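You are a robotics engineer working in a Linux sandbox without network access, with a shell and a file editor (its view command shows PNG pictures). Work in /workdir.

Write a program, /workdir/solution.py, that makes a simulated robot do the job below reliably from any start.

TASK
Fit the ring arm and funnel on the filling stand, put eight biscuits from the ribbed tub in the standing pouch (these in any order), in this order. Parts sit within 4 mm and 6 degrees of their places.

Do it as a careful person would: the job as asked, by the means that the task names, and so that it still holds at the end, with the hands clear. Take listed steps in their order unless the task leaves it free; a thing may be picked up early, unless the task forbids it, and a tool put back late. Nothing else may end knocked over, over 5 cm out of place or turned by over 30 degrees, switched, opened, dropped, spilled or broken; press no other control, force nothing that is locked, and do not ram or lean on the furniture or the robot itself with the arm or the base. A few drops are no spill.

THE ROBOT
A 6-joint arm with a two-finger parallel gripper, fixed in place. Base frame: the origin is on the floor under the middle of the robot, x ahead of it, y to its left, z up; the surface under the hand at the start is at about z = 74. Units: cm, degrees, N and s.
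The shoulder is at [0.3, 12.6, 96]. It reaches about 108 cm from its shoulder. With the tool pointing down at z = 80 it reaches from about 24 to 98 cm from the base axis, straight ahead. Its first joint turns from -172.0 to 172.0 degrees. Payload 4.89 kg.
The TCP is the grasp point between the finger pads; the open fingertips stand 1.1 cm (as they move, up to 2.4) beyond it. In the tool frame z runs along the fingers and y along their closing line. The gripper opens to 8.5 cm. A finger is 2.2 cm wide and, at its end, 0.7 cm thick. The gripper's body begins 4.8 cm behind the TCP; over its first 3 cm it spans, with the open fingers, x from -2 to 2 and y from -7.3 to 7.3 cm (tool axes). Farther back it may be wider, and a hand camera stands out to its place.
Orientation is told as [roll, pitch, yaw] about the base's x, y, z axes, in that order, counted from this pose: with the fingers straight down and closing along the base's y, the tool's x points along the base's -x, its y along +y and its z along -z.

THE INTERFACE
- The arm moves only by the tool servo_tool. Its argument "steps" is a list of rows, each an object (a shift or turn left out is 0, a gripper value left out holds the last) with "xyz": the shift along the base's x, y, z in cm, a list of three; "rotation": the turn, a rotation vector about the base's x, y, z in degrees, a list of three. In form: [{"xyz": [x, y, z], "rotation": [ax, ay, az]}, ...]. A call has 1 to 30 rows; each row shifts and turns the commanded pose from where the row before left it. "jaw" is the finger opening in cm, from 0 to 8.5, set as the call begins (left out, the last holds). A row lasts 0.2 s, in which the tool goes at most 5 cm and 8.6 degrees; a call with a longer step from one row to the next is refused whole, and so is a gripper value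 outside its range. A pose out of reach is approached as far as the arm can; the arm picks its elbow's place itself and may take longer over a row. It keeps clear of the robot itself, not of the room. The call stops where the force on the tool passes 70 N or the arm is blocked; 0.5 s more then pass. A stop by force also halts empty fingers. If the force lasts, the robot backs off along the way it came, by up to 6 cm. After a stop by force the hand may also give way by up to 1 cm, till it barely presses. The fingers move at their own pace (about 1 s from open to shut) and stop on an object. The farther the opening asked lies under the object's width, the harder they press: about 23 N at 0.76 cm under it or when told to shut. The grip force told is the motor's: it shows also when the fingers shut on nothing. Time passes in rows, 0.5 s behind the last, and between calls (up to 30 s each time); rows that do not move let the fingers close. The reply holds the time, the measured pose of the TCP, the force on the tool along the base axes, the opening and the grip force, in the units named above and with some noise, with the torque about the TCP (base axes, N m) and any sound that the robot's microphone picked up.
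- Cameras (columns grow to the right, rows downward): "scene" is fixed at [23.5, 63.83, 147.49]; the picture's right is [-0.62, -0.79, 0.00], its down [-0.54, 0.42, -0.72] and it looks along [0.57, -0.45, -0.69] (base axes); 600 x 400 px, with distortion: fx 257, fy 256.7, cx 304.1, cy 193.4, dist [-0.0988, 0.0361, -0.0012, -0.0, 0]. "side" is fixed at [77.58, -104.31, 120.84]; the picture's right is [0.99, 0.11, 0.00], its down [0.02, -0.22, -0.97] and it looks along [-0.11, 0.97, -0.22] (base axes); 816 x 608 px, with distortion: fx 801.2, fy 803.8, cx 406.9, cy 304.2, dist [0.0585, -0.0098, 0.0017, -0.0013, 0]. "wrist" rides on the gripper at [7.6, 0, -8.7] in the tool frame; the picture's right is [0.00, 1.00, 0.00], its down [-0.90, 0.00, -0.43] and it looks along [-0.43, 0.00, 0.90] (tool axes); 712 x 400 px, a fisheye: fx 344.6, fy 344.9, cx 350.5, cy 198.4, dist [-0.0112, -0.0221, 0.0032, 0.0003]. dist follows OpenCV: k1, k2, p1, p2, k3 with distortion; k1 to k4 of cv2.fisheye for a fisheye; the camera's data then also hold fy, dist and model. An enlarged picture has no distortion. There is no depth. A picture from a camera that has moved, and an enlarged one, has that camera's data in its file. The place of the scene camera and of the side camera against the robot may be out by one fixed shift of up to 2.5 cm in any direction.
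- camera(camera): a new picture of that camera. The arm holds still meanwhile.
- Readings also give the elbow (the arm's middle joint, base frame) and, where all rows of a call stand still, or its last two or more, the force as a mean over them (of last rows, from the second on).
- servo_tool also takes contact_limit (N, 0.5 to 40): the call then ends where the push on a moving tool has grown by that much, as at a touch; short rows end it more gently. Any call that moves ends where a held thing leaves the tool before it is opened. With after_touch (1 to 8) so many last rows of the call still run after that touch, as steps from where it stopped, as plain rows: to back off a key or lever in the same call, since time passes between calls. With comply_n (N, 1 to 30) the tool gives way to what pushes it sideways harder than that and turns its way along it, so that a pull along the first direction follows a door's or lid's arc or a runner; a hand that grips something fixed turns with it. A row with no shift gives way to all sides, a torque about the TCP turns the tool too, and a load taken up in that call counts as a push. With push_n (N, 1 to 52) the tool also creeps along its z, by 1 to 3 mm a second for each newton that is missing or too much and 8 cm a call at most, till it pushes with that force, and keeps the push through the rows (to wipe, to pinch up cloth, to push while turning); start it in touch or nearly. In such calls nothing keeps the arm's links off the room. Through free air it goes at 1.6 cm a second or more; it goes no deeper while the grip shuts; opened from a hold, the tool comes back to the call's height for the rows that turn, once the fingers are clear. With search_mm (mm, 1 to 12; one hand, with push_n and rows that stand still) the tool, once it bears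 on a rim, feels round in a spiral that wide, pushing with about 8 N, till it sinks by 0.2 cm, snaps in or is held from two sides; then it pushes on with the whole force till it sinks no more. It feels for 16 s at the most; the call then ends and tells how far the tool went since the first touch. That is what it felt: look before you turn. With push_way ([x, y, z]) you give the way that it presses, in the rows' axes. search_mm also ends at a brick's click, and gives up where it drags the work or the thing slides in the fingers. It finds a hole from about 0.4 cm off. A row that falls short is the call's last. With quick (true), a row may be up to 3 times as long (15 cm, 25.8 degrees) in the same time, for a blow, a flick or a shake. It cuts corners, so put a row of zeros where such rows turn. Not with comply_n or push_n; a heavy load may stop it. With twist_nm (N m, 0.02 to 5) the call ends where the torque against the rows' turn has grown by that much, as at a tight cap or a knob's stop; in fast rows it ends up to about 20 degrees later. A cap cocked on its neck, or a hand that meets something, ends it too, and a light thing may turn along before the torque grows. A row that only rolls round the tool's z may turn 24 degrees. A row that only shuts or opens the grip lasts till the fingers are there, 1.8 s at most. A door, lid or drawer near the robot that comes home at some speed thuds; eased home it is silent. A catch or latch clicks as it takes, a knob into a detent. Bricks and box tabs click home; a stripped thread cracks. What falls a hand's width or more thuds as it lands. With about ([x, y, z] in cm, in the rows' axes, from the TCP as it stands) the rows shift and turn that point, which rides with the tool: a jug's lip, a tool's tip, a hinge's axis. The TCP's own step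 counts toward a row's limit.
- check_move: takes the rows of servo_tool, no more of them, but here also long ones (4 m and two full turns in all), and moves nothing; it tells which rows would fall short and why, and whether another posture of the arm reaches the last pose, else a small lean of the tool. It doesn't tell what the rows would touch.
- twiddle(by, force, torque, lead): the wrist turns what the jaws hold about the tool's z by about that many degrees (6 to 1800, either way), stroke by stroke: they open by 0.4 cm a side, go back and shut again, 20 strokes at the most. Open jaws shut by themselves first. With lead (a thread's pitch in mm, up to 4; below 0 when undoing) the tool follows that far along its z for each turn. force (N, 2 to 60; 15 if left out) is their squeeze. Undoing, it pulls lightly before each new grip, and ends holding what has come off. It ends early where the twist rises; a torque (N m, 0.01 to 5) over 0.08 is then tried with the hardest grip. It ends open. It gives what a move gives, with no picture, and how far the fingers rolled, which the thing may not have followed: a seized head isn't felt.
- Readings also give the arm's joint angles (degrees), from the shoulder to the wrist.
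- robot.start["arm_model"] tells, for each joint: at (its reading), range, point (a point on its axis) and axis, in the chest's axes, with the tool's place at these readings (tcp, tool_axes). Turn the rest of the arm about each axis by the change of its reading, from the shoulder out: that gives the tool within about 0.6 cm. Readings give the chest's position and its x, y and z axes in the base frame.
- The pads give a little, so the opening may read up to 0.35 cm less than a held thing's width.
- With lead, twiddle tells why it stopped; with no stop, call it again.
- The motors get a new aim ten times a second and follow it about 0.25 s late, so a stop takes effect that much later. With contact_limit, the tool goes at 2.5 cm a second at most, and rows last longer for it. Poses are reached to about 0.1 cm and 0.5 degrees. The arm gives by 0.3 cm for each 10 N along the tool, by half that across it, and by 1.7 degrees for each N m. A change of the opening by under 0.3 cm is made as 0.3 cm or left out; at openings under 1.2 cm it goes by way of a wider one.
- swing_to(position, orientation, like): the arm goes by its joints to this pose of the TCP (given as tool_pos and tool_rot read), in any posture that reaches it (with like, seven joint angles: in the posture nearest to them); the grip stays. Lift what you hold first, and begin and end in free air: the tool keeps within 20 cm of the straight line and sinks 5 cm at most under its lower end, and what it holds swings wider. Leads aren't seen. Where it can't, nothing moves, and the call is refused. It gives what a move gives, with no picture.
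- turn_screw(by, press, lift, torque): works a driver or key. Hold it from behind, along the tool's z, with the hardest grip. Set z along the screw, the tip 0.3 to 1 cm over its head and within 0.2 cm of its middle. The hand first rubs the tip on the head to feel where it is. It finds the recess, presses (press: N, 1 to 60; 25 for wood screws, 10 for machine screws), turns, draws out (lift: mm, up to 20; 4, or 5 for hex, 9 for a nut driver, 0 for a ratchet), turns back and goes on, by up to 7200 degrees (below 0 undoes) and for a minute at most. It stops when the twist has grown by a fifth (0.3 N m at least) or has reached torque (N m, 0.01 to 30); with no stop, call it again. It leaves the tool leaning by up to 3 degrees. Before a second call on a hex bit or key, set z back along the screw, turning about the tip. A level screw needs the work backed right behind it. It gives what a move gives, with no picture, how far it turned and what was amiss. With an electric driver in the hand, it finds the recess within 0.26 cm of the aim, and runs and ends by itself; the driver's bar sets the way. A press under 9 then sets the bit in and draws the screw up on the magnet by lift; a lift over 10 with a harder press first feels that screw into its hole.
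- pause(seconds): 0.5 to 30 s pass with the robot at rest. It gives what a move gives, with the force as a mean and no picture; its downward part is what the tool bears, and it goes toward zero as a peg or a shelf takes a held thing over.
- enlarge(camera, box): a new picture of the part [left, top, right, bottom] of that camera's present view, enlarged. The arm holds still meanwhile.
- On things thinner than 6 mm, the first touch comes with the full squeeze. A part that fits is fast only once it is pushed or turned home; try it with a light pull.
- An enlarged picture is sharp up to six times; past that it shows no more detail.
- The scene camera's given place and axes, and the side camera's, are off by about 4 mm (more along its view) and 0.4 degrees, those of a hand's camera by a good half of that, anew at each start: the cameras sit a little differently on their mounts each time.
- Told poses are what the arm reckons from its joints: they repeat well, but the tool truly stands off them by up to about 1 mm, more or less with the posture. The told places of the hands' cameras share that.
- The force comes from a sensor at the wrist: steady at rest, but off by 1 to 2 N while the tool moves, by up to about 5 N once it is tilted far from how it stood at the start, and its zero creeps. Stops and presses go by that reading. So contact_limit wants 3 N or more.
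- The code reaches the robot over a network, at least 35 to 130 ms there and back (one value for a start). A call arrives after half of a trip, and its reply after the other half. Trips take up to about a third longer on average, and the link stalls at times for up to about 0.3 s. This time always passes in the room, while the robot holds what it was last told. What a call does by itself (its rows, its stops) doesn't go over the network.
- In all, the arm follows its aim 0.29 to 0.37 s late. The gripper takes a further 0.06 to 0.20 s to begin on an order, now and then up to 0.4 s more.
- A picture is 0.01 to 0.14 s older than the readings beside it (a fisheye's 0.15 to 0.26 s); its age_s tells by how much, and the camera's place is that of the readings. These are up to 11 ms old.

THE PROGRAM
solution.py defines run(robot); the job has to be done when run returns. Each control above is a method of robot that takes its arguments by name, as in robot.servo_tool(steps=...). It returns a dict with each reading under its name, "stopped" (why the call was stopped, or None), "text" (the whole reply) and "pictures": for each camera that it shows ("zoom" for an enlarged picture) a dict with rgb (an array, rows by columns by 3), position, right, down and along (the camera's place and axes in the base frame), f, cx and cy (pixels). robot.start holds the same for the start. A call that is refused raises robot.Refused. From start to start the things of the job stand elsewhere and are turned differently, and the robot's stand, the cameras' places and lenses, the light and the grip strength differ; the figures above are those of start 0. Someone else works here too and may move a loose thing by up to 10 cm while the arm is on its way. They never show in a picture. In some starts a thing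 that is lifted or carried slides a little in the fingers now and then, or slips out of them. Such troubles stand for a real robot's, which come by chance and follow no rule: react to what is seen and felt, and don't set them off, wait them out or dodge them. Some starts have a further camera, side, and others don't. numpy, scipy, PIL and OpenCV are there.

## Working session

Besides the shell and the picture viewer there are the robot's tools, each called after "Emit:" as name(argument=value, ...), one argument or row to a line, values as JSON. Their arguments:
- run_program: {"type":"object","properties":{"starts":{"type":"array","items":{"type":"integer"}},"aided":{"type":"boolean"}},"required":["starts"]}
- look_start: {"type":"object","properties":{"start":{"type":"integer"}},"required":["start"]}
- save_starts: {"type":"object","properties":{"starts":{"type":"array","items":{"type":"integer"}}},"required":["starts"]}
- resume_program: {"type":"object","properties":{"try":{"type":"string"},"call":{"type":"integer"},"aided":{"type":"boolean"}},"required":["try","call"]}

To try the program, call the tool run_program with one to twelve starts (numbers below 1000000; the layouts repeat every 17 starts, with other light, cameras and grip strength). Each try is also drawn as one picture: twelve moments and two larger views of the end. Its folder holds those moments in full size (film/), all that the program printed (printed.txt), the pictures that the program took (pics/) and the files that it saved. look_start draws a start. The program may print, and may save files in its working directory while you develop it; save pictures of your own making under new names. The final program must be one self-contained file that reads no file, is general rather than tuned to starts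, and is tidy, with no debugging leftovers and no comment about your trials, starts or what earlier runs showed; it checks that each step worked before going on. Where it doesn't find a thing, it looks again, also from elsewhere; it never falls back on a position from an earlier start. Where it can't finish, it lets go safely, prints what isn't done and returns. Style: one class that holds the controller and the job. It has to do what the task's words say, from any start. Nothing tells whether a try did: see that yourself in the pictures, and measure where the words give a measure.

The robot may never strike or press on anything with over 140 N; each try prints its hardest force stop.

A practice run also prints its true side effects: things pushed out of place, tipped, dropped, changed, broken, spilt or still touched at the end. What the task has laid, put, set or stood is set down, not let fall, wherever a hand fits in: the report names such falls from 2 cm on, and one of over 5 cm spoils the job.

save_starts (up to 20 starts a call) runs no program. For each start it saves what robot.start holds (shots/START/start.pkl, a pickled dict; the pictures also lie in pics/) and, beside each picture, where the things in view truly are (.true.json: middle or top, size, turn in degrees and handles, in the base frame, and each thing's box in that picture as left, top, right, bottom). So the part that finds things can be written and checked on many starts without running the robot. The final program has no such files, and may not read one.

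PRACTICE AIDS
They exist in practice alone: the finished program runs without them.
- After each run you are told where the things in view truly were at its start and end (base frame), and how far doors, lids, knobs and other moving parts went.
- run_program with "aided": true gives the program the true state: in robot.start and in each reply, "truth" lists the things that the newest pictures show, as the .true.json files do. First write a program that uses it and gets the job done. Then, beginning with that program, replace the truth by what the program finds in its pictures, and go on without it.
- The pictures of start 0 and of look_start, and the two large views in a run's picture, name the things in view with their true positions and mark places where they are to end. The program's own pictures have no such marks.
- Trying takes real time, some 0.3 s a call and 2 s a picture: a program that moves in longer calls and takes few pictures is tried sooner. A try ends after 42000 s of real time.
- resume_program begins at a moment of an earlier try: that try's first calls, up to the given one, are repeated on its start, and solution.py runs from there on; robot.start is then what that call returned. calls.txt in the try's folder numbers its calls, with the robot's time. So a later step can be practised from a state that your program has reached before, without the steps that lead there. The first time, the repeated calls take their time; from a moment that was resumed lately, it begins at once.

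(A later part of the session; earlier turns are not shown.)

```bash
cd /workdir && cat src/a_head.py src/a_models.py src/b_motion.py
```

```text
"""Assemble the filling stand and put eight biscuits into its pouch.

A biscuit let go over the funnel would fall the whole length of the pouch.  So the pouch is
laid down beside the stand, the biscuits are set into it, and it is stood back under the funnel.

Lengths are in cm and angles in degrees, in the robot's base frame.  A pose of a thing is
[x, y, z, roll, pitch, yaw]; a pose of the tool is a pair (position, rotation).
"""
import cv2
import numpy as np
from scipy.optimize import least_squares
from scipy.spatial.transform import Rotation

UP = np.array([0.0, 0.0, 1.0])
TABLE = 74.0
CAMERA = np.array([-7.6, 0.0, 8.7])         # from the TCP, with the tool down at yaw 0
LIGHT, DARK, GREY, TINT, RED = range(5)     # channels of a prepared picture


def heading(yaw):
    return np.array([np.cos(np.radians(yaw)), np.sin(np.radians(yaw)), 0.0])


def bearing(vector):
    return np.degrees(np.arctan2(vector[1], vector[0]))


def turn(yaw, pitch=0.0, roll=0.0):
    return Rotation.from_euler("xyz", [roll, pitch, yaw], degrees=True)


def nearest(angle, target, period=360.0):
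    """The angle equal to the given one, modulo the period, that lies nearest to the target."""
    return target + (angle - target + period / 2) % period - period / 2


def level(point, z):
    return np.array([point[0], point[1], z], float)


def gap(p, q):
    return float(np.hypot(p[0] - q[0], p[1] - q[1]))


def attitude(pose):
    return turn(pose[5], pose[4], pose[3])


def place(pose, points):
    return attitude(pose).apply(points) + pose[:3]


def edge(points, channel, facing=UP, depth=0.0):
    """Model edge through the points.  Seen against `facing`, the channel is higher on its left.

    Each row holds a point, the direction to its right, the direction along the edge, the
    channel, and the depth of the wall under the edge, whose foot is the outline when it shows.
    """
    points = np.asarray(points, float)
    along = np.gradient(points, axis=0)
    along /= np.linalg.norm(along, axis=1, keepdims=True)
    across = np.cross(along, facing)
    across /= np.linalg.norm(across, axis=1, keepdims=True)
    return np.c_[points, across, along, np.tile([channel, depth], (len(points), 1))]


def box(x0, x1, half, z, channel, depth=0.0, count=10, margin=0.12):
    corners = np.array([[x0, -half, z], [x1, -half, z], [x1, half, z], [x0, half, z]], float)
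    share = np.linspace(margin, 1 - margin, count)[:, None]
    return np.vstack([edge(a + (b - a) * share, channel, depth=depth)
                      for a, b in zip(corners, np.roll(corners, -1, axis=0))])


def circle(x, radius, z, channel, count=40):
    return edge([[x, 0, z] + radius * heading(a) for a in np.linspace(-172, 172, count)], channel)


def label():
    """The pouch's round label and the band across it; x runs to the mouth, z out of the label."""
    def on_wall(x, arc):
        return np.c_[6.2 + x + 0 * arc, 6.1 * np.sin(arc / 6.1), 6.1 * np.cos(arc / 6.1) - 2.65]

    around, band = np.radians(np.linspace(-170, 170, 30)), np.linspace(-2.2, 2.2, 10)
    return np.vstack([edge(on_wall(2.75 * np.cos(around), 2.75 * np.sin(around)), TINT),
                      edge(on_wall(-0.5, -band), GREY), edge(on_wall(0.6, band), GREY)])


def film():
    """The seams and the lower lip of the lying pouch."""
    x, y = np.linspace(1, 15, 14), np.linspace(-5.8, 5.8, 14)
    seam = np.c_[x, -np.interp(x, [1, 8], [6.4, 6.6]), np.interp(x, [1, 15], [0.7, 0.05])]
    return np.vstack([edge(seam, GREY), edge(seam[::-1] * [1, -1, 1], GREY),
                      edge(np.c_[15.7 + 0 * y, y, 2.4 * ((y / 6.5) ** 2 - 1)], GREY)])


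def outline():
    """The seams and the bottom edge of the standing pouch, from the side that has no label."""
    z, y = np.linspace(2, 11, 12), np.linspace(-5.8, 5.8, 20)
    seam = np.c_[0 * z, 6.1 + 0 * z, z]
    return np.vstack([edge(seam, GREY, heading(0)), edge(seam[::-1] * [1, -1, 1], GREY, heading(0)),
                      edge(np.c_[3.35 * np.cos(y / 4.1), y, 0 * y], GREY)])


def stood_up(model):
    return np.c_[turn(0, -90).apply(model[:, :9].reshape(-1, 3)).reshape(-1, 9), model[:, 9:]]


# The stand's origin is under its post; x runs from the pouch's place to the post.
PLATE_TOP, COLLAR_TOP, POST_TOP, ARM_LENGTH = 0.8, 19.6, 24.9, 9.18
PLATE = box(-15.1, 3.3, 9.46, PLATE_TOP, GREY, depth=0.4, count=14, margin=0.08)
COLLAR = box(-1.38, 1.38, 1.38, COLLAR_TOP, DARK, count=8)
STAND = np.vstack([PLATE, COLLAR])

# The ring arm's origin is the top of its red socket; x runs from the ring to the socket.
SOCKET_HEIGHT, RING_ARM_MIDDLE = 3.2, [-6.6, 0, -1.6]
RING_ARM = np.vstack([box(-1.23, 1.23, 1.23, 0, RED, depth=SOCKET_HEIGHT, count=6),
                      box(-0.83, 0.83, 0.83, 0, DARK, count=6),
                      circle(-ARM_LENGTH, 5.22, -1.57, GREY, 30),
                      circle(-ARM_LENGTH, 4.73, -1.57, TINT, 30)])

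FUNNEL_HEIGHT, FUNNEL_SEAT = 8.6, 25.5      # of its rim: on the table, and in the ring
FUNNEL = circle(0, 6.62, 0, GREY, 60)

TUB = np.vstack([box(-7.6, 7.6, 9.3, 1.9, GREY, count=12, margin=0.2),
                 box(-6.0, 6.0, 7.45, 1.2, DARK, count=6)])
SLOTS = [(x, y) for x in (-3.2, 3.2) for y in (6.1, 2.03, -2.03, -6.1)]

BISCUIT = np.vstack([circle(0, 2.2, 0, GREY, 24), circle(0, 2.2, 0, DARK, 12)])

POUCH_LENGTH, LYING_AXIS = 15.5, 2.4
POUCH_FRONT = stood_up(label())
POUCH_BACK = outline()
LYING_POUCH = np.vstack([label(), film()])

CLEAR = TABLE + 30                          # the hand passes over everything at this height
LOOKOUTS = [(53, 10, 119), (42, 28, 119), (55, -12, 119), (58, 36, 119), (38, 4, 119)]
BISCUITS = 8
SAFE_SQUEEZE = 26                           # N; stronger jaws are not told to shut on a biscuit
TRIES = 5


class PouchFiller:
    """Controller and job.  A step that goes wrong raises RuntimeError and is tried again."""

    def __init__(self, robot):
        self.robot = robot
        self.reading = robot.start
        self.opening = 8.5
        self.strength = 0.0             # the hardest squeeze that the jaws have shown
        self.bias = np.zeros(6)         # error of the hand camera's mount: shift and turn
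        self.trail = []                 # tool poses since the thing in the hand was taken
        self.surveys = {}               # pictures from the lookouts
        self.stand = self.tub = self.pouch = None
        self.slots = list(SLOTS)        # of the tub, in the order in which they are tried
        self.fitted = set()             # parts that have been let go on the stand
        self.failures = 0               # of the step in hand
        arm = robot.start["arm_model"]
        self.hub = np.add(arm["point"][0], robot.start["chest position"])
        self.offset = np.dot(np.subtract(arm["tcp"], arm["point"][0]), arm["axis"][1])

    # ------------------------------------------------------------------ motion

    @property
    def tool(self):
        roll, pitch, yaw = self.reading["tool_rot"]
        return np.array(self.reading["tool_pos"], float), turn(yaw, pitch, roll)

    def move(self, *poses, step=4.5, swing=8.0, jaw=None, touch=None):
        """Go through tool poses.  With touch (N), stop at a contact and tell if there was one."""
        rows = []
        position, rotation = self.tool
        for target, aim in poses:
            shift, twist = target - position, (aim * rotation.inv()).as_rotvec(degrees=True)
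            count = int(max(np.linalg.norm(shift) / step, np.linalg.norm(twist) / swing)) + 1
            row = {"xyz": (shift / count).tolist(), "rotation": (twist / count).tolist()}
            rows += [row] * count
            position, rotation = target, aim
        options = {"contact_limit": touch} if touch else {}
        if jaw is not None and jaw != self.opening:
            options["jaw"] = self.opening = jaw
        stopped = None
        while rows and not stopped:
            self.reading = self.robot.servo_tool(steps=rows[:30], **options)
            self.require("out of reach" not in self.reading["text"], "a pose is out of reach")
            rows, stopped = rows[30:], self.reading["stopped"]
            options.pop("jaw", None)
        if self.trail:
            passed = np.argmin([np.linalg.norm(target - self.tool[0]) for target, _ in poses])
            self.trail += [*poses[:passed], self.tool]
        if stopped and touch and "left the tool" not in stopped:
            return True
        self.require(not stopped, stopped)
        self.require(np.linalg.norm(self.tool[0] - position) < 1.2, "the arm fell short")
        return False

    def shift(self, by, **options):
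        position, rotation = self.tool
        return self.move((position + by, rotation), **options)

    def untwisted(self, position, rotation):
        """The yaw at which the wrist is in the middle of its range at this tool pose."""
        out = position + rotation.apply(24.2 * UP) - self.hub
        return bearing(out) - np.degrees(np.arcsin(min(1, self.offset / np.hypot(*out[:2]))))

    def spare_reach(self, position, rotation):
        """How far the arm is from its full stretch at this tool pose."""
        up, side = rotation.apply(UP), heading(self.untwisted(position, rotation) + 90)
        link = np.cross(side, up)
        wrist = position + 24.2 * up - self.offset * side - 10 * link / np.linalg.norm(link)
        return 81.7 - np.linalg.norm(wrist - self.hub)

    def travel(self, position, rotation, **options):
        """Go to a tool pose over the top of everything, turning the way the wrist allows."""
        tops, yaws = [], []
        for point, aim in (self.tool, (position, rotation)):
            top = level(point, max(point[2], CLEAR))
            excess = max(0, 2 - self.spare_reach(top, aim))
            tops.append(top - 1.2 * excess * heading(bearing(top - self.hub)))
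            yaws.append(nearest(bearing(aim.apply([0, 1, 0])) - 90, self.untwisted(point, aim)))
        halfway = [(np.mean(tops, axis=0), turn(np.mean(yaws)))] * bool(np.ptp(yaws) > 120)
        self.move((tops[0], self.tool[1]), *halfway, (tops[1], rotation),
                  *[(position, rotation)] * bool(position[2] < CLEAR), **options)

    def aloft(self):
        return self.tool[0][2] > CLEAR - 1

    def follow(self, *poses, **options):
        """Follow a low route; from up high, come down on its end instead."""
        if self.aloft():
            self.travel(*poses[-1], **options)
        else:
            self.move(*poses, **options)

    def set_jaw(self, opening):
        self.opening = opening
        self.reading = self.robot.servo_tool(steps=[{"xyz": [0, 0, 0]}], jaw=opening)
        self.strength = max(self.strength, self.reading["finger_force"])

    def holding(self):
        return self.reading["finger_force"] > 2 and self.reading["grip_width"] > 0.07

    def grasp(self, least, most):
        self.set_jaw(0)
        width = self.reading["grip_width"]
        print("DBG grasp", width, self.reading["finger_force"])
        self.require(least < width < most, f"the fingers closed to {width:.2f} cm")
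        self.trail = [self.tool]

    def release(self, opening):
        self.require(self.holding(), "the hand is empty")
        self.trail = []
        self.set_jaw(opening)

    def withdraw(self):
        """Put a held thing back the way it came, open the hand and take it clear."""
        trail, self.trail, self.surveys = self.trail, [], {}
        if trail and self.holding():
            self.move(*trail[::-1], step=2, touch=10)
        if self.reading["finger_force"] > 2:
            self.opening = min(8.5, self.reading["grip_width"] + 2.3)
        self.set_jaw(self.opening)
        position, rotation = self.tool
        back = rotation.apply(UP)
        if back[2] < 0.85 and position[2] < TABLE + 14:
            room = np.clip(self.spare_reach(position, rotation) - 2, 0, 9)
            self.shift(room * heading(bearing(back)) + UP, step=2, touch=10)
        self.travel(level(self.tool[0], CLEAR), rotation)

    @staticmethod
    def require(condition, trouble):
        if not condition:
            raise RuntimeError(trouble)
```

```bash
cd /workdir && cat src/c_vision.py; sed -n 1,330p src/d_job.py
```

```text
    # ------------------------------------------------------------------ vision

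    @staticmethod
    def channels(picture):
        if "channels" not in picture:
            rgb = cv2.GaussianBlur(np.asarray(picture["rgb"], np.float32), (0, 0), 0.8)
            r, g, b = np.moveaxis(np.log(rgb + 8), 2, 0)
            light = (r + g + b) / 3
            picture["channels"] = [light, -light, b - r, r - b, r - 1.5 * g + 0.5 * b]
        return picture["channels"]

    def project(self, picture, points, bias=None):
        bias = self.bias if bias is None else bias
        axes = np.array([picture["right"], picture["down"], picture["along"]])
        seen = (np.asarray(points) - picture["position"]) @ axes.T - bias[:3]
        seen = seen @ Rotation.from_rotvec(bias[3:], degrees=True).as_matrix()
        if picture.get("model") == "fisheye":
            off = np.hypot(seen[..., 0], seen[..., 1]) + 1e-9
            angle = np.minimum(np.arctan2(off, seen[..., 2]), 1.5)
            scale = angle * np.polyval([*picture["dist"][::-1], 1], angle ** 2) / off
        else:
            scale = 1 / np.maximum(seen[..., 2], 1e-3)
        focal = [picture["f"], picture.get("fy", picture["f"])]
        return seen[..., :2] * scale[..., None] * focal + [picture["cx"], picture["cy"]]

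    def sample(self, picture, channel, pixels):
        """A channel at a grid of pixels; not a number outside the picture."""
        pixels = np.clip(pixels, -9, 9999).astype(np.float32)
        return cv2.remap(self.channels(picture)[int(channel)], pixels[..., 0], pixels[..., 1],
                         cv2.INTER_LINEAR, borderValue=np.nan)

    def patch(self, picture, channel, pose, xs, ys, z=0.0):
        """A channel on a level grid that is given in a thing's own frame."""
        points = [place(pose, [[x, y, z] for x in xs]) for y in ys]
        return self.sample(picture, channel, self.project(picture, points))

    def scan(self, picture, model, guess, reach, turns=(0,), cell=0.4, allowed=None):
        """Slide and turn a model about a guessed pose; gives the best pose and its score.

        allowed, if given, tells which of a list of places count.
        """
        side = int(reach / cell)
        pad = int(np.linalg.norm(model[:, :3], axis=1).max() / cell) + 3
        steps = np.arange(-side - pad, side + pad + 1) * cell
        grid = np.stack(np.meshgrid(guess[0] + steps, guess[1] + steps, [0.0], indexing="ij"),
                        axis=-1)[:, :, 0]
        places = grid[pad:-pad, pad:-pad]
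        counts = allowed(places.reshape(-1, 3)).reshape(places.shape[:2]) if allowed else 1
        layers = {}

        def window(point, channel):
            i, j, k = np.round((point - guess[:3]) / [cell, cell, cell / 2]).astype(int)
            if (k, channel) not in layers:
                pixels = self.project(picture, grid + UP * (guess[2] + k * cell / 2))
                layers[k, channel] = self.sample(picture, channel, pixels)
            return layers[k, channel][pad + i:pad + i + 2 * side + 1,
                                      pad + j:pad + j + 2 * side + 1]

        best, top = None, -np.inf
        for angle in turns:
            pose = np.add(guess, [0, 0, 0, 0, 0, angle], dtype=float)
            inner = place(pose, model[:, :3] - cell * model[:, 3:6])
            outer = place(pose, model[:, :3] + cell * model[:, 3:6])
            total = sum(np.fmin(np.fmax(window(p, c) - window(q, c), -0.08), 0.16)
                        for p, q, c in zip(inner, outer, model[:, 9]))
            total = total * counts / (0.16 * len(model))
            i, j = np.unravel_index(total.argmax(), total.shape)
            if total[i, j] > top:
                pose[:2] += (np.array([i, j]) - side) * cell
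                best, top = pose, float(total[i, j])
        return best, top

    def edges(self, picture, model, pose, reach, bias=None):
        """The steepest fall of each edge point's channel within reach of where it should be."""
        rotation = attitude(pose)
        eye = rotation.inv().apply(picture["position"] - pose[:3])
        shows = np.sum((eye - model[:, :3]) * model[:, 3:6], axis=1) > 0
        local = model[:, :3] - np.outer(shows * model[:, 10], UP)
        pixels, right, ahead = (self.project(picture, place(pose, local + shift), bias)
                                for shift in (0, reach * model[:, 3:6], 0.01 * model[:, 6:9]))
        normal = (ahead - pixels)[:, ::-1] * [1, -1]
        normal /= np.linalg.norm(normal, axis=1, keepdims=True) + 1e-12
        width = np.sum((right - pixels) * normal, axis=1)
        normal *= np.sign(width)[:, None]
        offsets = np.outer(np.maximum(np.abs(width), 2.5), np.linspace(-1, 1, 41))
        line = pixels[:, None] + offsets[..., None] * normal[:, None]
        fall = np.zeros(offsets.shape)
        for channel in np.unique(model[:, 9]):
            rows = model[:, 9] == channel
            step = 1.5 * normal[rows, None]
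            fall[rows] = (self.sample(picture, channel, line[rows] - step)
                          - self.sample(picture, channel, line[rows] + step))
        inside = np.isfinite(fall).all(axis=1)
        peak = np.nan_to_num(fall).argmax(axis=1)
        rows = np.arange(len(model))
        found = inside & (peak > 0) & (peak < 40) & (fall[rows, peak] > 0.06)
        return local[found], line[rows, peak][found], normal[found], int(inside.sum())

    def fit(self, pictures, model, guess, slack, reach=0.6, calibrate=False):
        """Fit a model's pose to its edges.  Gives the pose and the share of edges that agree.

        slack tells how far each figure may differ from the guess.  With calibrate, the error
        of the hand camera's mount is fitted too.
        """
        guess = np.r_[guess, np.zeros(6)] if calibrate else np.array(guess, float)
        slack = np.r_[slack, [0.3] * 6] if calibrate else np.array(slack, float)
        free = slack > 0
        state = guess.copy()

        def misfit(values, matches):
            state[free] = values
            bias = state[6:] if calibrate else None
            errors = [np.sum((self.project(picture, place(state, local), bias) - pixels) * normal,
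                             axis=1)
                      for picture, (local, pixels, normal, _) in zip(pictures, matches)
                      if len(local)]
            return np.concatenate([(values - guess[free]) / slack[free], *errors])

        for share, spread in ((1, 3), (1, 2), (0.6, 1.5), (0.4, 1), (0.3, 1)):
            bias = state[6:] if calibrate else None
            matches = [self.edges(p, model, state, reach * share, bias) for p in pictures]
            result = least_squares(misfit, state[free], args=(matches,), loss="soft_l1",
                                   f_scale=spread, x_scale=slack[free], max_nfev=12)
            state[free] = result.x
        agree = np.sum(np.abs(result.fun[free.sum():]) < 2.5)
        expected = max(sum(match[3] for match in matches), 0.4 * len(model))
        return state, float(agree / expected)

    def snap(self, target=None, radius=None):
        """A picture from the hand's camera, enlarged around the target where that helps."""
        self.reading = self.robot.pause(seconds=0.5)
        if target is not None:
            lens = self.robot.start["pictures"]["wrist"]
            roll, pitch, yaw = self.robot.start["tool_rot"]
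            position, rotation = self.tool
            change = rotation * turn(yaw, pitch, roll).inv()
            view = dict(lens, position=position + rotation.apply(CAMERA),
                        **{axis: change.apply(lens[axis]) for axis in ("right", "down", "along")})
            half = lens["f"] * np.arctan(radius / np.linalg.norm(target - view["position"]))
            size = np.array(np.shape(lens["rgb"])[1::-1])
            if half < size.min() / 2:
                middle = np.clip(self.project(view, target), half, size - half)
                part = [int(value) for value in (*(middle - half), *(middle + half))]
                return self.robot.enlarge(camera="wrist", box=part)["pictures"]["zoom"]
        return self.robot.camera(camera="wrist")["pictures"]["wrist"]

    def look_down(self, target, radius, yaw, sight=14.0, height=CLEAR):
        """A picture of the target, seen at the given angle from the vertical."""
        back = np.tan(np.radians(sight)) * (height + CAMERA[2] - target[2]) + CAMERA[0]
        self.travel(level(target - back * heading(yaw), height), turn(yaw), jaw=8.5)
        return self.snap(target, radius)

    def seek(self, model, height, turns, confirm, **options):
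        """Scan the table from one lookout after another till `confirm` accepts a find."""
        for lookout in LOOKOUTS:
            if lookout not in self.surveys:
                self.travel(np.array(lookout, float), turn(0), jaw=8.5)
                self.surveys[lookout] = self.snap()
            middle = np.array([lookout[0] + 15, lookout[1], TABLE + height, 0, 0, 0])
            find = confirm(*self.scan(self.surveys[lookout], model, middle, 40, turns, **options))
            if find is not None:
                return find
        return None

    def search(self, name, *how, **options):
        find = self.seek(*how, **options)
        self.require(find is not None, f"the {name} is not to be seen")
        return find

    # ------------------------------------------------------------------ the stand

    def at(self, ahead, left, height=0.0):
        """A point told from the pouch's place on the stand: towards the post, to the left, up."""
        return place(self.stand, [ahead - ARM_LENGTH, left, height])

    def facing(self, yaw=0.0):
        return nearest(self.stand[5], 0) + yaw

    def home(self):
        """The pose of the pouch under the funnel."""
        return np.r_[self.at(0, 0, PLATE_TOP), 0, 0, self.facing()]

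    def find_stand(self):
        """Locate the stand, and calibrate the hand's camera on it from two opposite sides."""
        def confirm(pose, score):
            if score < 0.6:
                return None
            inset = PLATE[:, :3].mean(axis=0)
            middle = place(pose, inset)
            above = self.look_down(middle, 22, 0, sight=16, height=CLEAR + 12)
            sides = [np.r_[middle - turn(yaw).apply(inset), 0, 0, yaw]
                     for yaw in pose[5] + np.arange(0, 360, 90)]
            sides = [self.fit([above], PLATE, side, [2, 2, 0, 0, 0, 10], 1.2)[0] for side in sides]
            black = COLLAR[:, :3] - 0.3 * COLLAR[:, 3:6]
            darkness = [np.nan_to_num(self.sample(above, DARK, self.project(
                above, place(side, black)[None])), nan=-9).mean() for side in sides]
            pose = sides[int(np.argmax(darkness))]
            collar = place(pose, COLLAR_TOP * UP)
            pictures = [self.look_down(collar, 11, bearing(collar - self.hub) + yaw, sight=1)
                        for yaw in (90, -90)]
            state, agree = self.fit(pictures, STAND, pose, [2, 2, 0, 0, 0, 10], 0.8, True)
            return state if agree > 0.65 else None

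        state = self.search("filling stand", PLATE, 0, range(0, 90, 4), confirm)
        self.stand, self.bias = state[:6], state[6:]
        self.pouch = self.home()

    def close_in(self, model, pose, slack, grip, heights, jaw, pictures=()):
        """Come down on a thing in stages, measuring it anew at each; gives its last pose."""
        pictures = list(pictures)
        for height in heights:
            position, rotation = grip(pose)
            stage = position + height * rotation.apply(UP), rotation
            if height == heights[0]:
                self.travel(*stage, jaw=jaw)
            else:
                self.move(stage)
            pictures.append(self.snap(place(pose, model[:, :3].mean(axis=0)), 11))
            self.require(self.fit(pictures[-1:], model, pose, slack, 0.5)[1] > 0.4,
                         "the part is no longer where it was seen")
            pose = self.fit(pictures, model, pose, slack, 0.5)[0]
        if self.move(grip(pose), step=1, touch=8):
            self.require(self.tool[0][2] < grip(pose)[0][2] + 0.5, "the fingers met something")
            self.shift(0.25 * UP)
        return pose

    # ------------------------------------------------------------------ the ring arm

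    def find_ring_arm(self):
        def confirm(pose, score):
            if score < 0.5:
                return None
            picture = self.look_down(place(pose, RING_ARM_MIDDLE), 15, 0)
            pose = self.scan(picture, RING_ARM, pose, 12, range(0, 360, 4), 0.3)[0]
            leans = [(0, 0), (0.6, -6), (-0.7, 0), (-0.7, 6), (-0.7, 12), (1.2, -12)]
            pose = max((self.scan(picture, RING_ARM, pose + [0, 0, rise, 0, pitch, 0], 1.5,
                                  range(-8, 9, 2), 0.2) for rise, pitch in leans),
                       key=lambda find: find[1])[0]
            pose, agree = self.fit([picture], RING_ARM, pose, [2, 2, 1, 8, 8, 10], 0.5)
            return (pose, [picture]) if agree > 0.55 else None

        return self.search("ring arm", RING_ARM, 4, range(0, 360, 4), confirm, cell=0.3)

    def socket_grip(self, pose):
        """The hand along the socket, its camera over the ring, as far as the wrist turns."""
        position, rotation = place(pose, 0.7 * UP), attitude(pose)
        twist = nearest(pose[5] - self.untwisted(position, rotation), 0)
        return position, rotation * turn(np.clip(twist, -172, 172) - twist)

    def socket_over_post(self, height):
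        """The tool pose that holds the socket's top over the post, as it sits in the hand."""
        position, rotation = self.tool
        guess = np.r_[position - 0.7 * UP, rotation.as_euler("xyz", degrees=True)]
        held, agree = self.fit([self.snap()], RING_ARM, guess, [0.3, 0.3, 0.5, 1, 5, 1], 0.5)
        print("DBG held", held - guess, agree)
        self.require(agree > 0.3, "the ring arm sits askew in the hand")
        change = turn(self.facing()) * attitude(held).inv()
        return place(self.stand, height * UP) + change.apply(position - held[:3]), change * rotation

    def ring_arm_on_stand(self):
        """The ring arm's pose, if it is on the post, and whether that is its place."""
        seat = np.r_[place(self.stand, (COLLAR_TOP + SOCKET_HEIGHT) * UP), 0, 0, self.facing()]
        middle = place(seat, RING_ARM_MIDDLE)
        pictures = [self.look_down(middle, 9.5, self.facing(yaw), 16) for yaw in (0, -90)]
        pose, agree = self.fit(pictures, RING_ARM, seat, [1, 1, 1, 4, 4, 4], 0.5)
        print("DBG seated", pose - seat, agree)
        if agree < 0.4:
            return None, False
        return pose, (np.linalg.norm(place(pose, RING_ARM_MIDDLE) - middle) < 0.38
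                      and np.abs(pose - seat)[3:].max() < 5)

    def fit_ring_arm(self):
        pose, seated = self.ring_arm_on_stand() if "ring arm" in self.fitted else (None, False)
        if seated:
            return
        pose, pictures = self.find_ring_arm() if pose is None else (pose, [])
        self.close_in(RING_ARM, pose, [1, 1, 1, 8, 8, 8], self.socket_grip, (16, 5), 4.5, pictures)
        self.grasp(2.1, 2.8)
        self.shift(5 * UP, step=1.5)
        hover = POST_TOP + SOCKET_HEIGHT + 1.2
        self.travel(place(self.stand, (hover + 2.5) * UP), turn(self.facing()), step=3.5)
        self.move(self.socket_over_post(hover), step=1)
        seat = self.tool[0][2] - hover + COLLAR_TOP + SOCKET_HEIGHT
        self.shift((seat - 0.6 - self.tool[0][2]) * UP, step=0.4, touch=8)
        print("DBG down", self.tool[0][2] - seat)
        if self.tool[0][2] < seat + 4.5:
            self.shift((seat - 0.9 - self.tool[0][2]) * UP, step=0.3, touch=20)
            print("DBG down", self.tool[0][2] - seat)
        if self.tool[0][2] > seat + 1.2:
            self.reading = self.robot.servo_tool(steps=[{"xyz": [0, 0, 0]}] * 5, push_n=12,
                                                 search_mm=6)
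            self.shift((seat - 0.6 - self.tool[0][2]) * UP, step=0.4, touch=15)
            self.require(self.tool[0][2] < seat + 1.2, "the socket does not go on the post")
        self.release(4.5)
        self.fitted.add("ring arm")
        self.require(self.ring_arm_on_stand()[1], "the ring arm is not in its place")

    # ------------------------------------------------------------------ the funnel

    def rim_grip(self, pose):
        return pose[:3] - 6.3 * heading(self.facing()) + 0.8 * UP, turn(self.facing(-90))

    def find_funnel(self):
        def confirm(pose, score):
            if score < 0.65:
                return None
            picture = self.look_down(pose[:3], 14, self.facing(-90))
            pose = self.scan(picture, FUNNEL, pose, 12, cell=0.3)[0]
            pose, agree = self.fit([picture], FUNNEL, pose, [2, 2, 0, 0, 0, 0])
            return pose if agree > 0.5 else None

        return self.search("funnel", FUNNEL, FUNNEL_HEIGHT, (0,), confirm)

    def funnel_on_stand(self):
        """The funnel's pose, if it is in the ring, and whether that is its place."""
        seat = np.r_[self.at(0, 0, FUNNEL_SEAT), 0, 0, 0]
        pictures = [self.look_down(seat[:3], 9, self.facing(yaw), 20, CLEAR + 3)
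                    for yaw in (-90, 0)]
        pose, agree = self.fit(pictures, FUNNEL, seat, [1, 1, 1, 5, 5, 0])
        print("DBG funnel", pose - seat, agree)
        if agree < 0.3:
            return None, False
        return pose, np.linalg.norm((pose - seat)[:3]) < 0.38 and np.hypot(*pose[3:5]) < 5

    def fit_funnel(self):
        pose, seated = self.funnel_on_stand() if "funnel" in self.fitted else (None, False)
        if seated:
            return
        pose = self.find_funnel() if pose is None else pose
        self.close_in(FUNNEL, pose, [1, 1, 0.3, 0, 0, 0], self.rim_grip, (5,), 3)
        self.grasp(0.12, 0.8)
        self.shift(4 * UP, step=1)
        position, rotation = self.rim_grip(self.at(0, 0, FUNNEL_SEAT))
        over = position[2] + 9.5
        self.move((level(self.tool[0], over), rotation), (level(position, over), rotation),
                  (position + 4 * UP, rotation), step=3)
        self.move((position - 1.5 * UP, rotation), step=0.4, touch=5)
        print("DBG down", self.tool[0] - position)
        self.release(2.5)
        self.fitted.add("funnel")
        self.require(self.funnel_on_stand()[1], "the funnel is not in its place")

    # ------------------------------------------------------------------ the pouch

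    def find_standing_pouch(self):
        """Measure the standing pouch from two sides: by its label, or from behind by its film."""
        pictures, pose = [], self.pouch * [1, 1, 1, 0, 0, 1]
        if abs(nearest(pose[5] - self.facing(), 0)) < 45:
            model, enough, pitch, rise, asides = POUCH_FRONT, 0.62, -25, 19, (35, -15, 10, 50, -35)
        else:
            model, enough, pitch, rise, asides = POUCH_BACK, 0.55, 50, 25, (185, 205, 170, 195, 220)
        for aside in asides:
            target = place(pose, [-3.45, 0, 6.2])
            rotation = turn(pose[5] + nearest(aside, 0, 180), pitch)
            position = target - 23 * heading(pose[5] + aside) + rise * UP - rotation.apply(CAMERA)
            if gap(position, self.home()) < 12.5:
                continue
            self.travel(position, rotation, jaw=8.5)
            picture = self.snap(target, 15)
            found, score = self.scan(picture, model, pose, 14, range(-40, 41, 8), 0.3)
            print("DBG score", score)
            if score < enough:
                continue
            pictures = pictures[-1:] * (gap(found, pose) < 2) + [picture]
            slack = [2, 2, 1, 3, 3, 10] if len(pictures) == 2 else [2, 2, 0, 0, 0, 10]
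            pose, agree = self.fit(pictures, model, found, slack, 0.6)
            print("DBG label", pose - self.pouch, score, agree)
            if len(pictures) == 2 and agree > 0.5:
                self.pouch = pose
                return pose
        raise RuntimeError("the standing pouch is not to be seen")

    def lift_pouch(self):
        """Take the standing pouch by the lip of its label wall; only the pads go in."""
        pose = self.find_standing_pouch()
        lip, rotation = place(pose, [-3.9, 0, POUCH_LENGTH + 0.7]), turn(pose[5] - 90)
        self.travel(lip + 4 * UP, rotation, jaw=3.5)
        self.move((lip, rotation), step=1.5)
        self.grasp(0.07, 0.5)
        self.move((level(lip, TABLE + 20.5), rotation), step=1)

    def set_pouch_aside(self):
        """No hand fits between funnel and pouch, so the pouch is filled beside the stand."""
        self.tub = self.find_tub()
        ring = self.search("ring arm", RING_ARM, 4, range(0, 360, 4),
                           lambda pose, score: pose if score > 0.55 else None, cell=0.3)
        others = [(self.tub, 11), (ring, 9), (place(ring, [-ARM_LENGTH, 0, 0]), 7)]
        spot = max((self.at(-13, left) for left in range(-4, 2)),
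                   key=lambda point: min(gap(point, other) - size for other, size in others))
        self.lift_pouch()
        lip, rotation = spot - 3.4 * heading(self.facing()), turn(self.facing(-90))
        self.move((lip + 20 * UP, rotation), step=1.5, swing=5)
        self.move((lip + (POUCH_LENGTH + 0.7) * UP, rotation), step=0.7)
        self.release(3)
        self.pouch = np.r_[spot, 0, 0, self.facing()]
        self.shift(4 * UP, step=2)

    def bed(self):
        """Where the pouch's bottom edge lies for filling, and the way its mouth points."""
        foot, yaw = self.at(12.7, 15), self.facing(69)
        while (yaw < self.facing(90)
               and self.spare_reach(foot + 23 * heading(yaw) + 3.7 * UP, turn(yaw, 72)) < 3.5):
            yaw += 1
        return foot, yaw

    @staticmethod
    def lip_grip(foot, yaw, tilt):
        """The tool pose that holds the upper lip of a pouch tilted about its bottom edge."""
        thickness = np.interp(tilt, [70, 90], [7.1, 5.6])
        rotation = turn(yaw, np.interp(tilt, [0, 50, 90], [0, 50, 70])) * turn(-90)
        lip = foot + turn(yaw, tilt).apply([-thickness, 0, POUCH_LENGTH - 0.9])
        return lip + rotation.apply(1.6 * UP), rotation

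    def foot(self):
        """Where the bottom edge of the lying pouch touches the table."""
        return level(place(self.pouch, [-0.6, 0, 0]), TABLE)

    def viewpoint(self):
        return self.foot() + 23 * heading(self.pouch[5]) + 16 * UP, turn(self.pouch[5], 42)

    def find_lying_pouch(self, *route):
        """Measure the lying pouch from over its mouth; gives the picture."""
        for rise in (0, 8):
            position, rotation = self.viewpoint()
            self.follow(*route, (position + rise * UP, rotation), step=4)
            route = ()
            picture = self.snap(place(self.pouch, [10, 0, 0]), 12 + rise)
            guess = self.pouch * [1, 1, 1, 0, 0, 1]
            pose, score = self.scan(picture, LYING_POUCH, guess, 13, range(-40, 41, 4), 0.3)
            if score > 0.5:
                self.pouch = self.fit([picture], LYING_POUCH, pose, [2, 2, 0, 5, 0, 10])[0]
                print("DBG lying", turn(-self.bed()[1]).apply(self.pouch[:3] - self.bed()[0]), self.pouch[3:], score)
                return picture
        raise RuntimeError("the lying pouch is not to be seen")

    def last_seen_lying(self):
        return self.pouch[2] > TABLE + 2

    def pouch_lies(self):
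        """Look for the pouch on its bed."""
        before, (foot, yaw) = self.pouch, self.bed()
        self.pouch = np.r_[foot + LYING_AXIS * UP, 0, 0, yaw]
        try:
            self.find_lying_pouch()
        except RuntimeError:
            self.pouch = before
        return self.pouch is not before

    def leave_pouch_lying(self):
        self.release(2.5)
        self.shift(4 * heading(self.bed()[1]), step=2)
        self.require(self.pouch_lies(), "the pouch does not lie on its bed")

    def lay_pouch(self):
        if self.failures and self.pouch_lies():
            return
        foot, yaw = self.bed()
```

```bash
cd /workdir && sed -n 331,644p src/d_job.py
```

```text
        self.lift_pouch()
        rotation = turn(self.facing(-90))
        arc = [self.lip_grip(foot + 6.2 * max(0, 1 - tilt / 50) * heading(yaw), yaw, tilt)
               for tilt in range(0, 91, 5)]
        detour = [(self.at(-15, 17, 21), rotation), (self.at(3, 18, 21), rotation)]
        self.move(*detour * (gap(self.pouch, foot) > 12), (arc[0][0] + 3.3 * UP, arc[0][1]),
                  step=2, swing=5)
        self.move(*arc, step=1.5, swing=6)
        self.leave_pouch_lying()

    def raise_mouth(self):
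        """Lift the lying pouch by its upper lip, so that the biscuits slide to its bottom."""
        if self.aloft():
            self.find_lying_pouch()
        foot, yaw = self.foot(), self.pouch[5]
        bed, bed_yaw = self.bed()
        lip, rotation = self.lip_grip(foot, yaw, 90)
        out = heading(yaw)
        self.move((lip + 5 * out + 3 * UP, rotation), (lip + 3 * out, rotation), (lip, rotation),
                  step=2, jaw=3.5)
        self.grasp(0.07, 0.5)
        shares = [(tilt, min(1, (90 - tilt) / 50)) for tilt in range(85, 24, -5)]
        self.move(*[self.lip_grip(foot + share * (bed - foot), yaw + share * (bed_yaw - yaw), tilt)
                    for tilt, share in shares], step=2, swing=6)

    def tip_pouch(self):
        self.raise_mouth()
        foot, yaw = self.bed()
        self.move(*[self.lip_grip(foot, yaw, tilt) for tilt in range(30, 91, 5)], step=2, swing=6)
        self.leave_pouch_lying()

    def stand_pouch_up(self):
        """The full pouch hangs aslant from its lip, and rights itself as it is set down."""
        lies = self.pouch_lies() if self.failures else self.last_seen_lying()
        if lies:
            self.raise_mouth()
            foot, yaw = self.bed()
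            out, rotation = heading(yaw), turn(yaw - 90)
            self.pouch = np.r_[foot + 2.1 * out, 0, 0, yaw]
            way = (2, 19.5), (3, 19.2), (3, 17), (2, 16.4), (-0.6, 16.2)
            self.move(*[(foot + ahead * out + height * UP, rotation) for ahead, height in way],
                      step=0.7, swing=4)
            self.release(3)
            self.shift(4 * UP, step=2)
        self.find_standing_pouch()

    def pouch_at_home(self):
        return (gap(self.pouch, self.home()) < 2.5
                and abs(nearest(self.pouch[5] - self.facing(), 0)) < 22)

    def return_pouch(self):
        """Carry the pouch by a side seam, which leaves its mouth free to pass under the funnel."""
        self.stand_pouch_up()
        if self.pouch_at_home():
            return
        height = 10                     # of the pinch: well over the biscuits
        side, rotation = heading(self.pouch[5] + 90), turn(self.pouch[5] - 90, -40)
        seam = level(place(self.pouch, [0, 6.9, height]), TABLE + height)
        self.travel(seam + 7 * side + 6 * UP, rotation, jaw=8.5)
        self.move((seam, rotation), step=2)
        self.grasp(0.07, 0.6)
        left = np.dot(seam - self.at(0, 0), heading(self.facing(90)))
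        way = [(seam + np.interp(left, [16, 20], [0, 2.5]) * UP, rotation)]
        rotation = turn(self.facing(-83), -44)
        way += [(self.at(*point) + height * UP, rotation)
                for point in ((7, 25, 3), (1, 21.5, 2), (-0.5, 19, 1.4), (-0.5, 17.5, 0.7))
                if point[1] < left + 3]
        way.append((self.at(-0.5, 7.7, height + 0.7 * (left > 16)), rotation))
        self.move(*way, step=0.5, swing=2.5)
        self.release(8.5)
        self.move((self.at(0, 16.5, 14), rotation), step=1.5)
        self.pouch = self.home()
        self.find_standing_pouch()
        self.require(self.pouch_at_home(), "the pouch is not under the funnel")

    # ------------------------------------------------------------------ the biscuits

    def find_tub(self):
        """The tub's pose, taken the way round that keeps the hand's camera off the funnel."""
        pose = self.search("tub", TUB, 0, self.facing(-90) + np.arange(-90, 90, 4),
                           lambda pose, score: pose if score > 0.65 else None)
        room = min(gap(place(pose, [x - 9.5, y, 0]), self.home()) for x, y in SLOTS)
        print("DBG room", room)
        return pose if room > 5.5 else pose + [0, 0, 0, 0, 0, 180]

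    def route(self):
        """Low tool poses round the front of the stand, from the pouch to the tub."""
        way = (8, 22, 16, 45), (-10, 13, 13, 0), (-14.5, 0, 12, 0), (-12, -13, 12.5, -15)
        return [(self.at(*point), turn(self.facing(yaw))) for *point, yaw in way]

    def biscuit_along_slot(self, picture, slot):
        """How far the biscuit stands from its slot's middle; its far end shows against a wall."""
        along, across = np.arange(9, 35) / 10, np.linspace(-0.7, 0.5, 13)
        strip = self.patch(picture, GREY, self.tub, slot[0] + along, slot[1] + across, 2.3)
        grey = np.sort(strip, axis=0)[-3]
        return along[2 + np.nan_to_num(grey[:-4] - grey[4:]).argmax()] - 2.4

    def take_biscuit(self):
        """Pull a biscuit from the next slot of the tub that holds one."""
        route = self.route()
        for _ in SLOTS:
            slot = self.slots[0]
            self.follow(*route, (place(self.tub, [*slot, 12.5]), turn(self.tub[5])))
            route = ()
            self.set_jaw(0)             # a part stroke repeats only after a full one
            self.set_jaw(2.8)
            picture = self.snap()
            pose = self.scan(picture, TUB, self.tub, 2, range(-6, 7, 2), 0.3)[0]
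            pose, agree = self.fit([picture], TUB, pose, [2, 2, 0, 0, 0, 10])
            self.require(agree > 0.4, "the tub is no longer where it was seen")
            self.tub = pose
            along = self.biscuit_along_slot(picture, slot)
            print("DBG tub", self.tub, agree, slot, along)
            grip, rotation = place(pose, [slot[0] + along, slot[1], 5.0]), turn(pose[5])
            self.move((grip + 3 * UP, rotation), step=2.5)
            self.slots.append(self.slots.pop(0))
            if not self.move((grip, rotation), step=1, touch=6):
                self.set_jaw(0 if self.strength < SAFE_SQUEEZE else 0.28)
                print("DBG grasp", self.reading["grip_width"], self.reading["finger_force"])
                if self.holding() and 0.3 < self.reading["grip_width"] < 1.1:
                    self.trail = [self.tool]
                    self.shift(6.8 * UP, step=2)
                    return
                self.set_jaw(2.8)
            self.shift(5 * UP, step=2)
        raise RuntimeError("the tub is empty")

    def in_the_open(self, points, ruled_out):
        """Which points lie near the biscuits' route, but clear of stand, tub and pouch."""
        def within(pose, x0, x1, y0, y1):
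            x, y, _ = turn(-pose[5]).apply(points - pose[:3]).T
            return (x0 < x) & (x < x1) & (y0 < y) & (y < y1)

        home = self.home()
        pouch = (-2, POUCH_LENGTH, -7, 7) if self.last_seen_lying() else (-7, 7, -8.5, 8.5)
        taken = [within(home, -7, 13, -8, 8), within(self.tub, -8.5, 8.5, -10, 10),
                 within(self.pouch, *pouch),
                 *[within(pose, -2.5, 2.5, -2.5, 2.5) for pose in ruled_out]]
        near = within(home, -22, 12, -36, 40) | within(home, 12, 36, 12, 42)
        return near & ~np.any(taken, axis=0)

    def find_stray(self):
        """Where and how to take a biscuit that has got away, if its striped face is seen."""
        ruled_out, self.surveys = [], {}

        def confirm(pose, score):
            print("DBG stray?", pose, score)
            if score < 0.5:
                return None
            ruled_out.append(pose)
            picture = self.look_down(pose[:3], 6, 0, sight=5)
            pose, score = self.scan(picture, BISCUIT, pose, 3,
                                    allowed=lambda points: self.in_the_open(points, []))
            steps = np.linspace(-1.2, 1.2, 25)
            face = self.patch(picture, LIGHT, pose, steps, steps)
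            print("DBG stray", pose, score, np.median(np.hypot(*np.gradient(face))))
            if score > 0.4 and np.median(np.hypot(*np.gradient(face))) > 0.15:
                spot = self.fit([picture], BISCUIT, pose, [1, 1, 0, 0, 0, 0])[0][:3]
                return spot, self.stray_yaw(picture, spot)
            return None

        for _ in range(2):
            stray = self.seek(BISCUIT, 0.6, (0,), confirm,
                              allowed=lambda points: self.in_the_open(points, ruled_out))
            if stray is not None:
                return stray
        return None

    def stray_yaw(self, picture, spot):
        """The way to lean the hand so that it has room and both fingers find level ground."""
        def ground(yaw, near, far):
            return self.patch(picture, LIGHT, np.r_[level(spot, TABLE), 0, 0, yaw],
                              np.linspace(near, far, 8), np.linspace(-1.3, 1.3, 8))

        def fault(yaw):
            body = spot + 11 * heading(yaw)
            room = min(self.spare_reach(spot + 7 * UP, turn(yaw, 40)) - 2,
                       gap(body, self.home()) - 14, gap(body, self.at(24, -4)) - 22,
                       gap(spot + 4 * heading(yaw), place(self.pouch, [8, 0, 0])) - 11)
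            uneven = np.nanmean([np.abs(ground(yaw + side, 2.6, 4.8) - around) > 0.25
                                 for side in (90, -90)])
            return max(0, -room) + 4 * uneven + abs(yaw - straight) / 900

        around = np.nanmedian([ground(yaw, 2.6, 3) for yaw in range(0, 360, 45)])
        straight = self.untwisted(spot, turn(0))
        return min(straight + np.arange(-150, 151, 10), key=fault)

    def touch_down(self, spot, yaw, **options):
        """Bring the leaning hand down to just over the table, at a flat biscuit's place."""
        self.travel(spot + 0.5 * heading(yaw) + 5.4 * UP, turn(yaw, 40), **options)
        self.require(self.shift(-5.5 * UP, step=0.4, touch=5), "the table is not to be felt")
        print("DBG table", self.tool[0][2] - TABLE)
        self.shift(0.25 * UP)

    def take_stray(self, spot, yaw):
        """Take a flat biscuit edge to edge, closing by steps till it is held."""
        print("DBG take", spot, yaw)
        self.touch_down(spot, yaw, jaw=6.6)
        for opening in np.arange(4.7, 3.2, -0.35):
            self.set_jaw(float(opening))
            print("DBG edge", opening, self.reading["grip_width"], self.reading["finger_force"])
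            if self.reading["finger_force"] > 9:
                break
        self.require(self.holding(), "the fingers missed the biscuit")
        self.trail = [self.tool]
        self.travel(level(self.tool[0], CLEAR), self.tool[1])

    def at_mouth(self, out, height, pitch, roll):
        """A tool pose told from the lower lip of the lying pouch."""
        yaw = self.pouch[5]
        position = self.foot() + (POUCH_LENGTH + out) * heading(yaw) + height * UP
        return position, turn(yaw, pitch) * turn(-roll)

    def load_in_mouth(self, picture):
        """The area that biscuits darken just inside the lying pouch's mouth."""
        grid = np.arange(9.5, 15.5, 0.1), np.arange(-5, 5, 0.1), -1.2
        shade = sum(self.patch(picture, channel, self.pouch, *grid) for channel in (GREY, DARK))
        return 0.01 * np.sum(shade > np.nanmedian(shade) + 0.25)

    def insert(self, *way):
        """The biscuit goes in flat, clear of both lips, and is let go on the lower wall."""
        load = self.load_in_mouth(self.find_lying_pouch(*self.route()[::-1]))
        near, through, inside, out = (self.at_mouth(*pose) for pose in way)
        self.move(near, step=3)
        self.move(through, inside, step=1.2)
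        self.release(self.reading["grip_width"] + 1.2)
        self.move(out, step=1.2)
        gain = self.load_in_mouth(self.find_lying_pouch()) - load
        print("DBG gain", load, gain)
        self.require(gain > 0.8, "the biscuit does not show in the pouch")

    def add_stray(self, stray):
        self.take_stray(*stray)
        self.insert((7, 6, 66, 0), (1.5, 3.7, 66, 0), (-1.5, 3.2, 70, 0), (6, 3.8, 70, 0))

    def add_biscuit(self):
        if self.failures:
            self.tub = self.find_tub()
            stray = self.find_stray()
            if stray is not None:
                self.add_stray(stray)
                return
        self.take_biscuit()
        self.insert((7.5, 6.6, 63, 90), (2, 3.4, 63, 90), (-1, 3.2, 72, 30), (6, 3.4, 72, 30))

    def gather_strays(self):
        """With the pouch upright, look for biscuits that have stayed behind, and put them in."""
        foot, yaw = self.bed()
        for _ in range(BISCUITS):
            self.stand_pouch_up()
            stray = self.find_stray()
            if stray is None:
                return
            self.take_stray(*stray)
            self.touch_down(foot + (POUCH_LENGTH + 5) * heading(yaw) + 0.6 * UP, yaw)
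            self.release(6.6)
            self.lay_pouch()
            stray = self.find_stray()
            self.require(stray is not None, "the biscuit is no longer where it was laid")
            self.add_stray(stray)
        raise RuntimeError("biscuits still lie on the table")

    # ------------------------------------------------------------------ the job

    def works(self, name, action):
        try:
            action()
        except (RuntimeError, ValueError, self.robot.Refused) as trouble:
            print(f"Trouble ({name}): {trouble}")
            print("DBG trouble", trouble, self.reading["clock"], self.tool[0], self.reading["grip_width"], self.reading["finger_force"], self.reading.get("heard"))
            return False
        return True

    def attempt(self, name, step):
        """Try a step till it works, letting go after each failure; tells whether it did."""
        for self.failures in range(TRIES):
            print("DBG step", name, self.reading["clock"])
            print("DBG state", {k: np.round(getattr(self, k), 3).tolist() for k in ("stand", "bias", "tub", "pouch", "slots", "opening", "strength") if getattr(self, k) is not None})
            if self.works(name, step):
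                return True
            if not any(self.works("let go", self.withdraw) for _ in range(3)):
                break
        return False

    def work_through(self, steps):
        """Take the steps in their order; gives those that are left undone."""
        while steps and self.attempt(*steps[0]):
            steps = steps[1:]
        return steps

    def run(self):
        np.set_printoptions(precision=2, suppress=True, linewidth=170)
        opening = [("find the stand", self.find_stand),
                   ("set the pouch aside", self.set_pouch_aside),
                   ("fit the ring arm", self.fit_ring_arm),
                   ("fit the funnel", self.fit_funnel),
                   ("lay the pouch down", self.lay_pouch)]
        filling = [("put biscuit 1 in", self.add_biscuit)]
        for number in range(2, BISCUITS + 1):
            filling += [(f"make room for biscuit {number}", self.tip_pouch),
                        (f"put biscuit {number} in", self.add_biscuit)]
        filling.append(("see that no biscuit has stayed behind", self.gather_strays))
        closing = [("put the pouch back", self.return_pouch),
                   ("see that the funnel still sits", self.fit_funnel)]
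        undone = self.work_through(opening + filling + closing)
        if undone and undone[0] in filling and self.aloft():
            undone = undone[:-len(closing)] + self.work_through(closing)
        if self.aloft():
            self.works("leave", lambda: self.travel(np.array(LOOKOUTS[0], float), turn(0)))
        print("Not done: " + "; ".join(name for name, _ in undone) if undone else "Done.")


def run(robot):
    PouchFiller(robot).run()
```

Emit:
resume_program(
  try="073_start88",
  call=87,
)

```text
start 88: the program ran to its end; ended at 280 s after 97 calls; force stops 0; side effects: fill biscuit broken; fill pouch was pushed out of place; picture: runs/074_start88/film.png
truly, at the start (base frame, cm): ring arm middle [46.0, 17.3, 75.8], turned 14.0 degrees; wide funnel middle [70.1, 35.6, 78.3], turned -157.0 degrees; biscuit middle [80.2, -12.0, 76.4], turned -21.0 degrees; standing pouch middle [71.4, 9.2, 82.0]; biscuit middle [80.9, -8.0, 76.3], turned -32.0 degrees; biscuit middle [87.8, -10.8, 76.3], turned -21.0 degrees; biscuit middle [84.0, -17.9, 76.3], turned -32.0 degrees; biscuit middle [88.6, -6.9, 76.3], turned -32.0 degrees; biscuit middle [86.2, -14.5, 76.3], turned -21.0 degrees; biscuit middle [83.3, -4.6, 76.4], turned -21.0 degrees; biscuit middle [78.6, -15.6, 76.3], turned -21.0 degrees; ring rest middle [51.9, 16.6, 75.0], turned -40.0 degrees
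truly, at the end (base frame, cm): ring arm middle [73.3, 11.0, 95.2], turned -45.0 degrees; wide funnel middle [71.5, 9.1, 95.2], turned -157.0 degrees; biscuit middle [80.2, -12.0, 76.4], turned -21.0 degrees; standing pouch middle [66.7, 35.6, 76.8]; biscuit middle [80.9, -8.0, 76.3], turned -32.0 degrees; biscuit middle [87.8, -10.8, 76.3], turned -21.0 degrees; biscuit middle [84.0, -17.9, 76.3], turned -32.0 degrees; biscuit middle [88.6, -6.8, 76.3], turned -32.0 degrees; biscuit middle [86.2, -14.4, 76.3], turned -21.0 degrees; biscuit middle [83.2, -4.7, 76.3], turned -20.0 degrees; biscuit middle [78.6, -15.6, 76.3], turned -21.0 degrees; ribbed tub middle [83.9, -11.1, 75.1], turned -23.0 degrees; leaflet middle [101.5, 19.9, 87.3], turned -49.0 degrees; ring rest middle [51.9, 16.6, 75.0], turned -40.0 degrees; tea towel middle [109.9, -35.8, 76.3], its own corners [[107.1, -24.2, 77.4], [100.3, -33.6, 74.1], [112.8, -39.6, 79.8], [121.2, -33.5, 74.5]], 26% lying open
truly, parts that move: light switch rocker turns from -7 (shut) to 7 (open) degrees: 7 at the start, 7 to 7 on the way, 7 at the end
empty [(0.6, 0.6, 0.0), (0.5, 0.6, 0.1), (0.4, 0.4, 0.0), (0.35, 0.4, 0.0), (0.3, 0.2, 0.0), (0.28, 0.2, 0.1), (0.24, 0.2, 0.1), (0.2, 0.2, 0.1)] [(2.8, 2.8, 0.0), (4, 4.0, 0.1), (2.8, 2.8, 0.0), (1.5, 1.48, 0.0), (2.8, 2.8, 0.0)]
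biscuit [(0.6, 0.72, 3.2), (0.55, 0.56, 32.6), (0.5, 0.6, 0.1), (0.45, 0.6, 7.5), (0.4, 0.52, 39.6), (0.35, 0.52, 39.4), (0.32, 0.52, 39.0), (0.3, 0.52, 38.8), (0.28, 0.52, 39.1), (0.24, 0.52, 39.1)]
Trouble (x):
```

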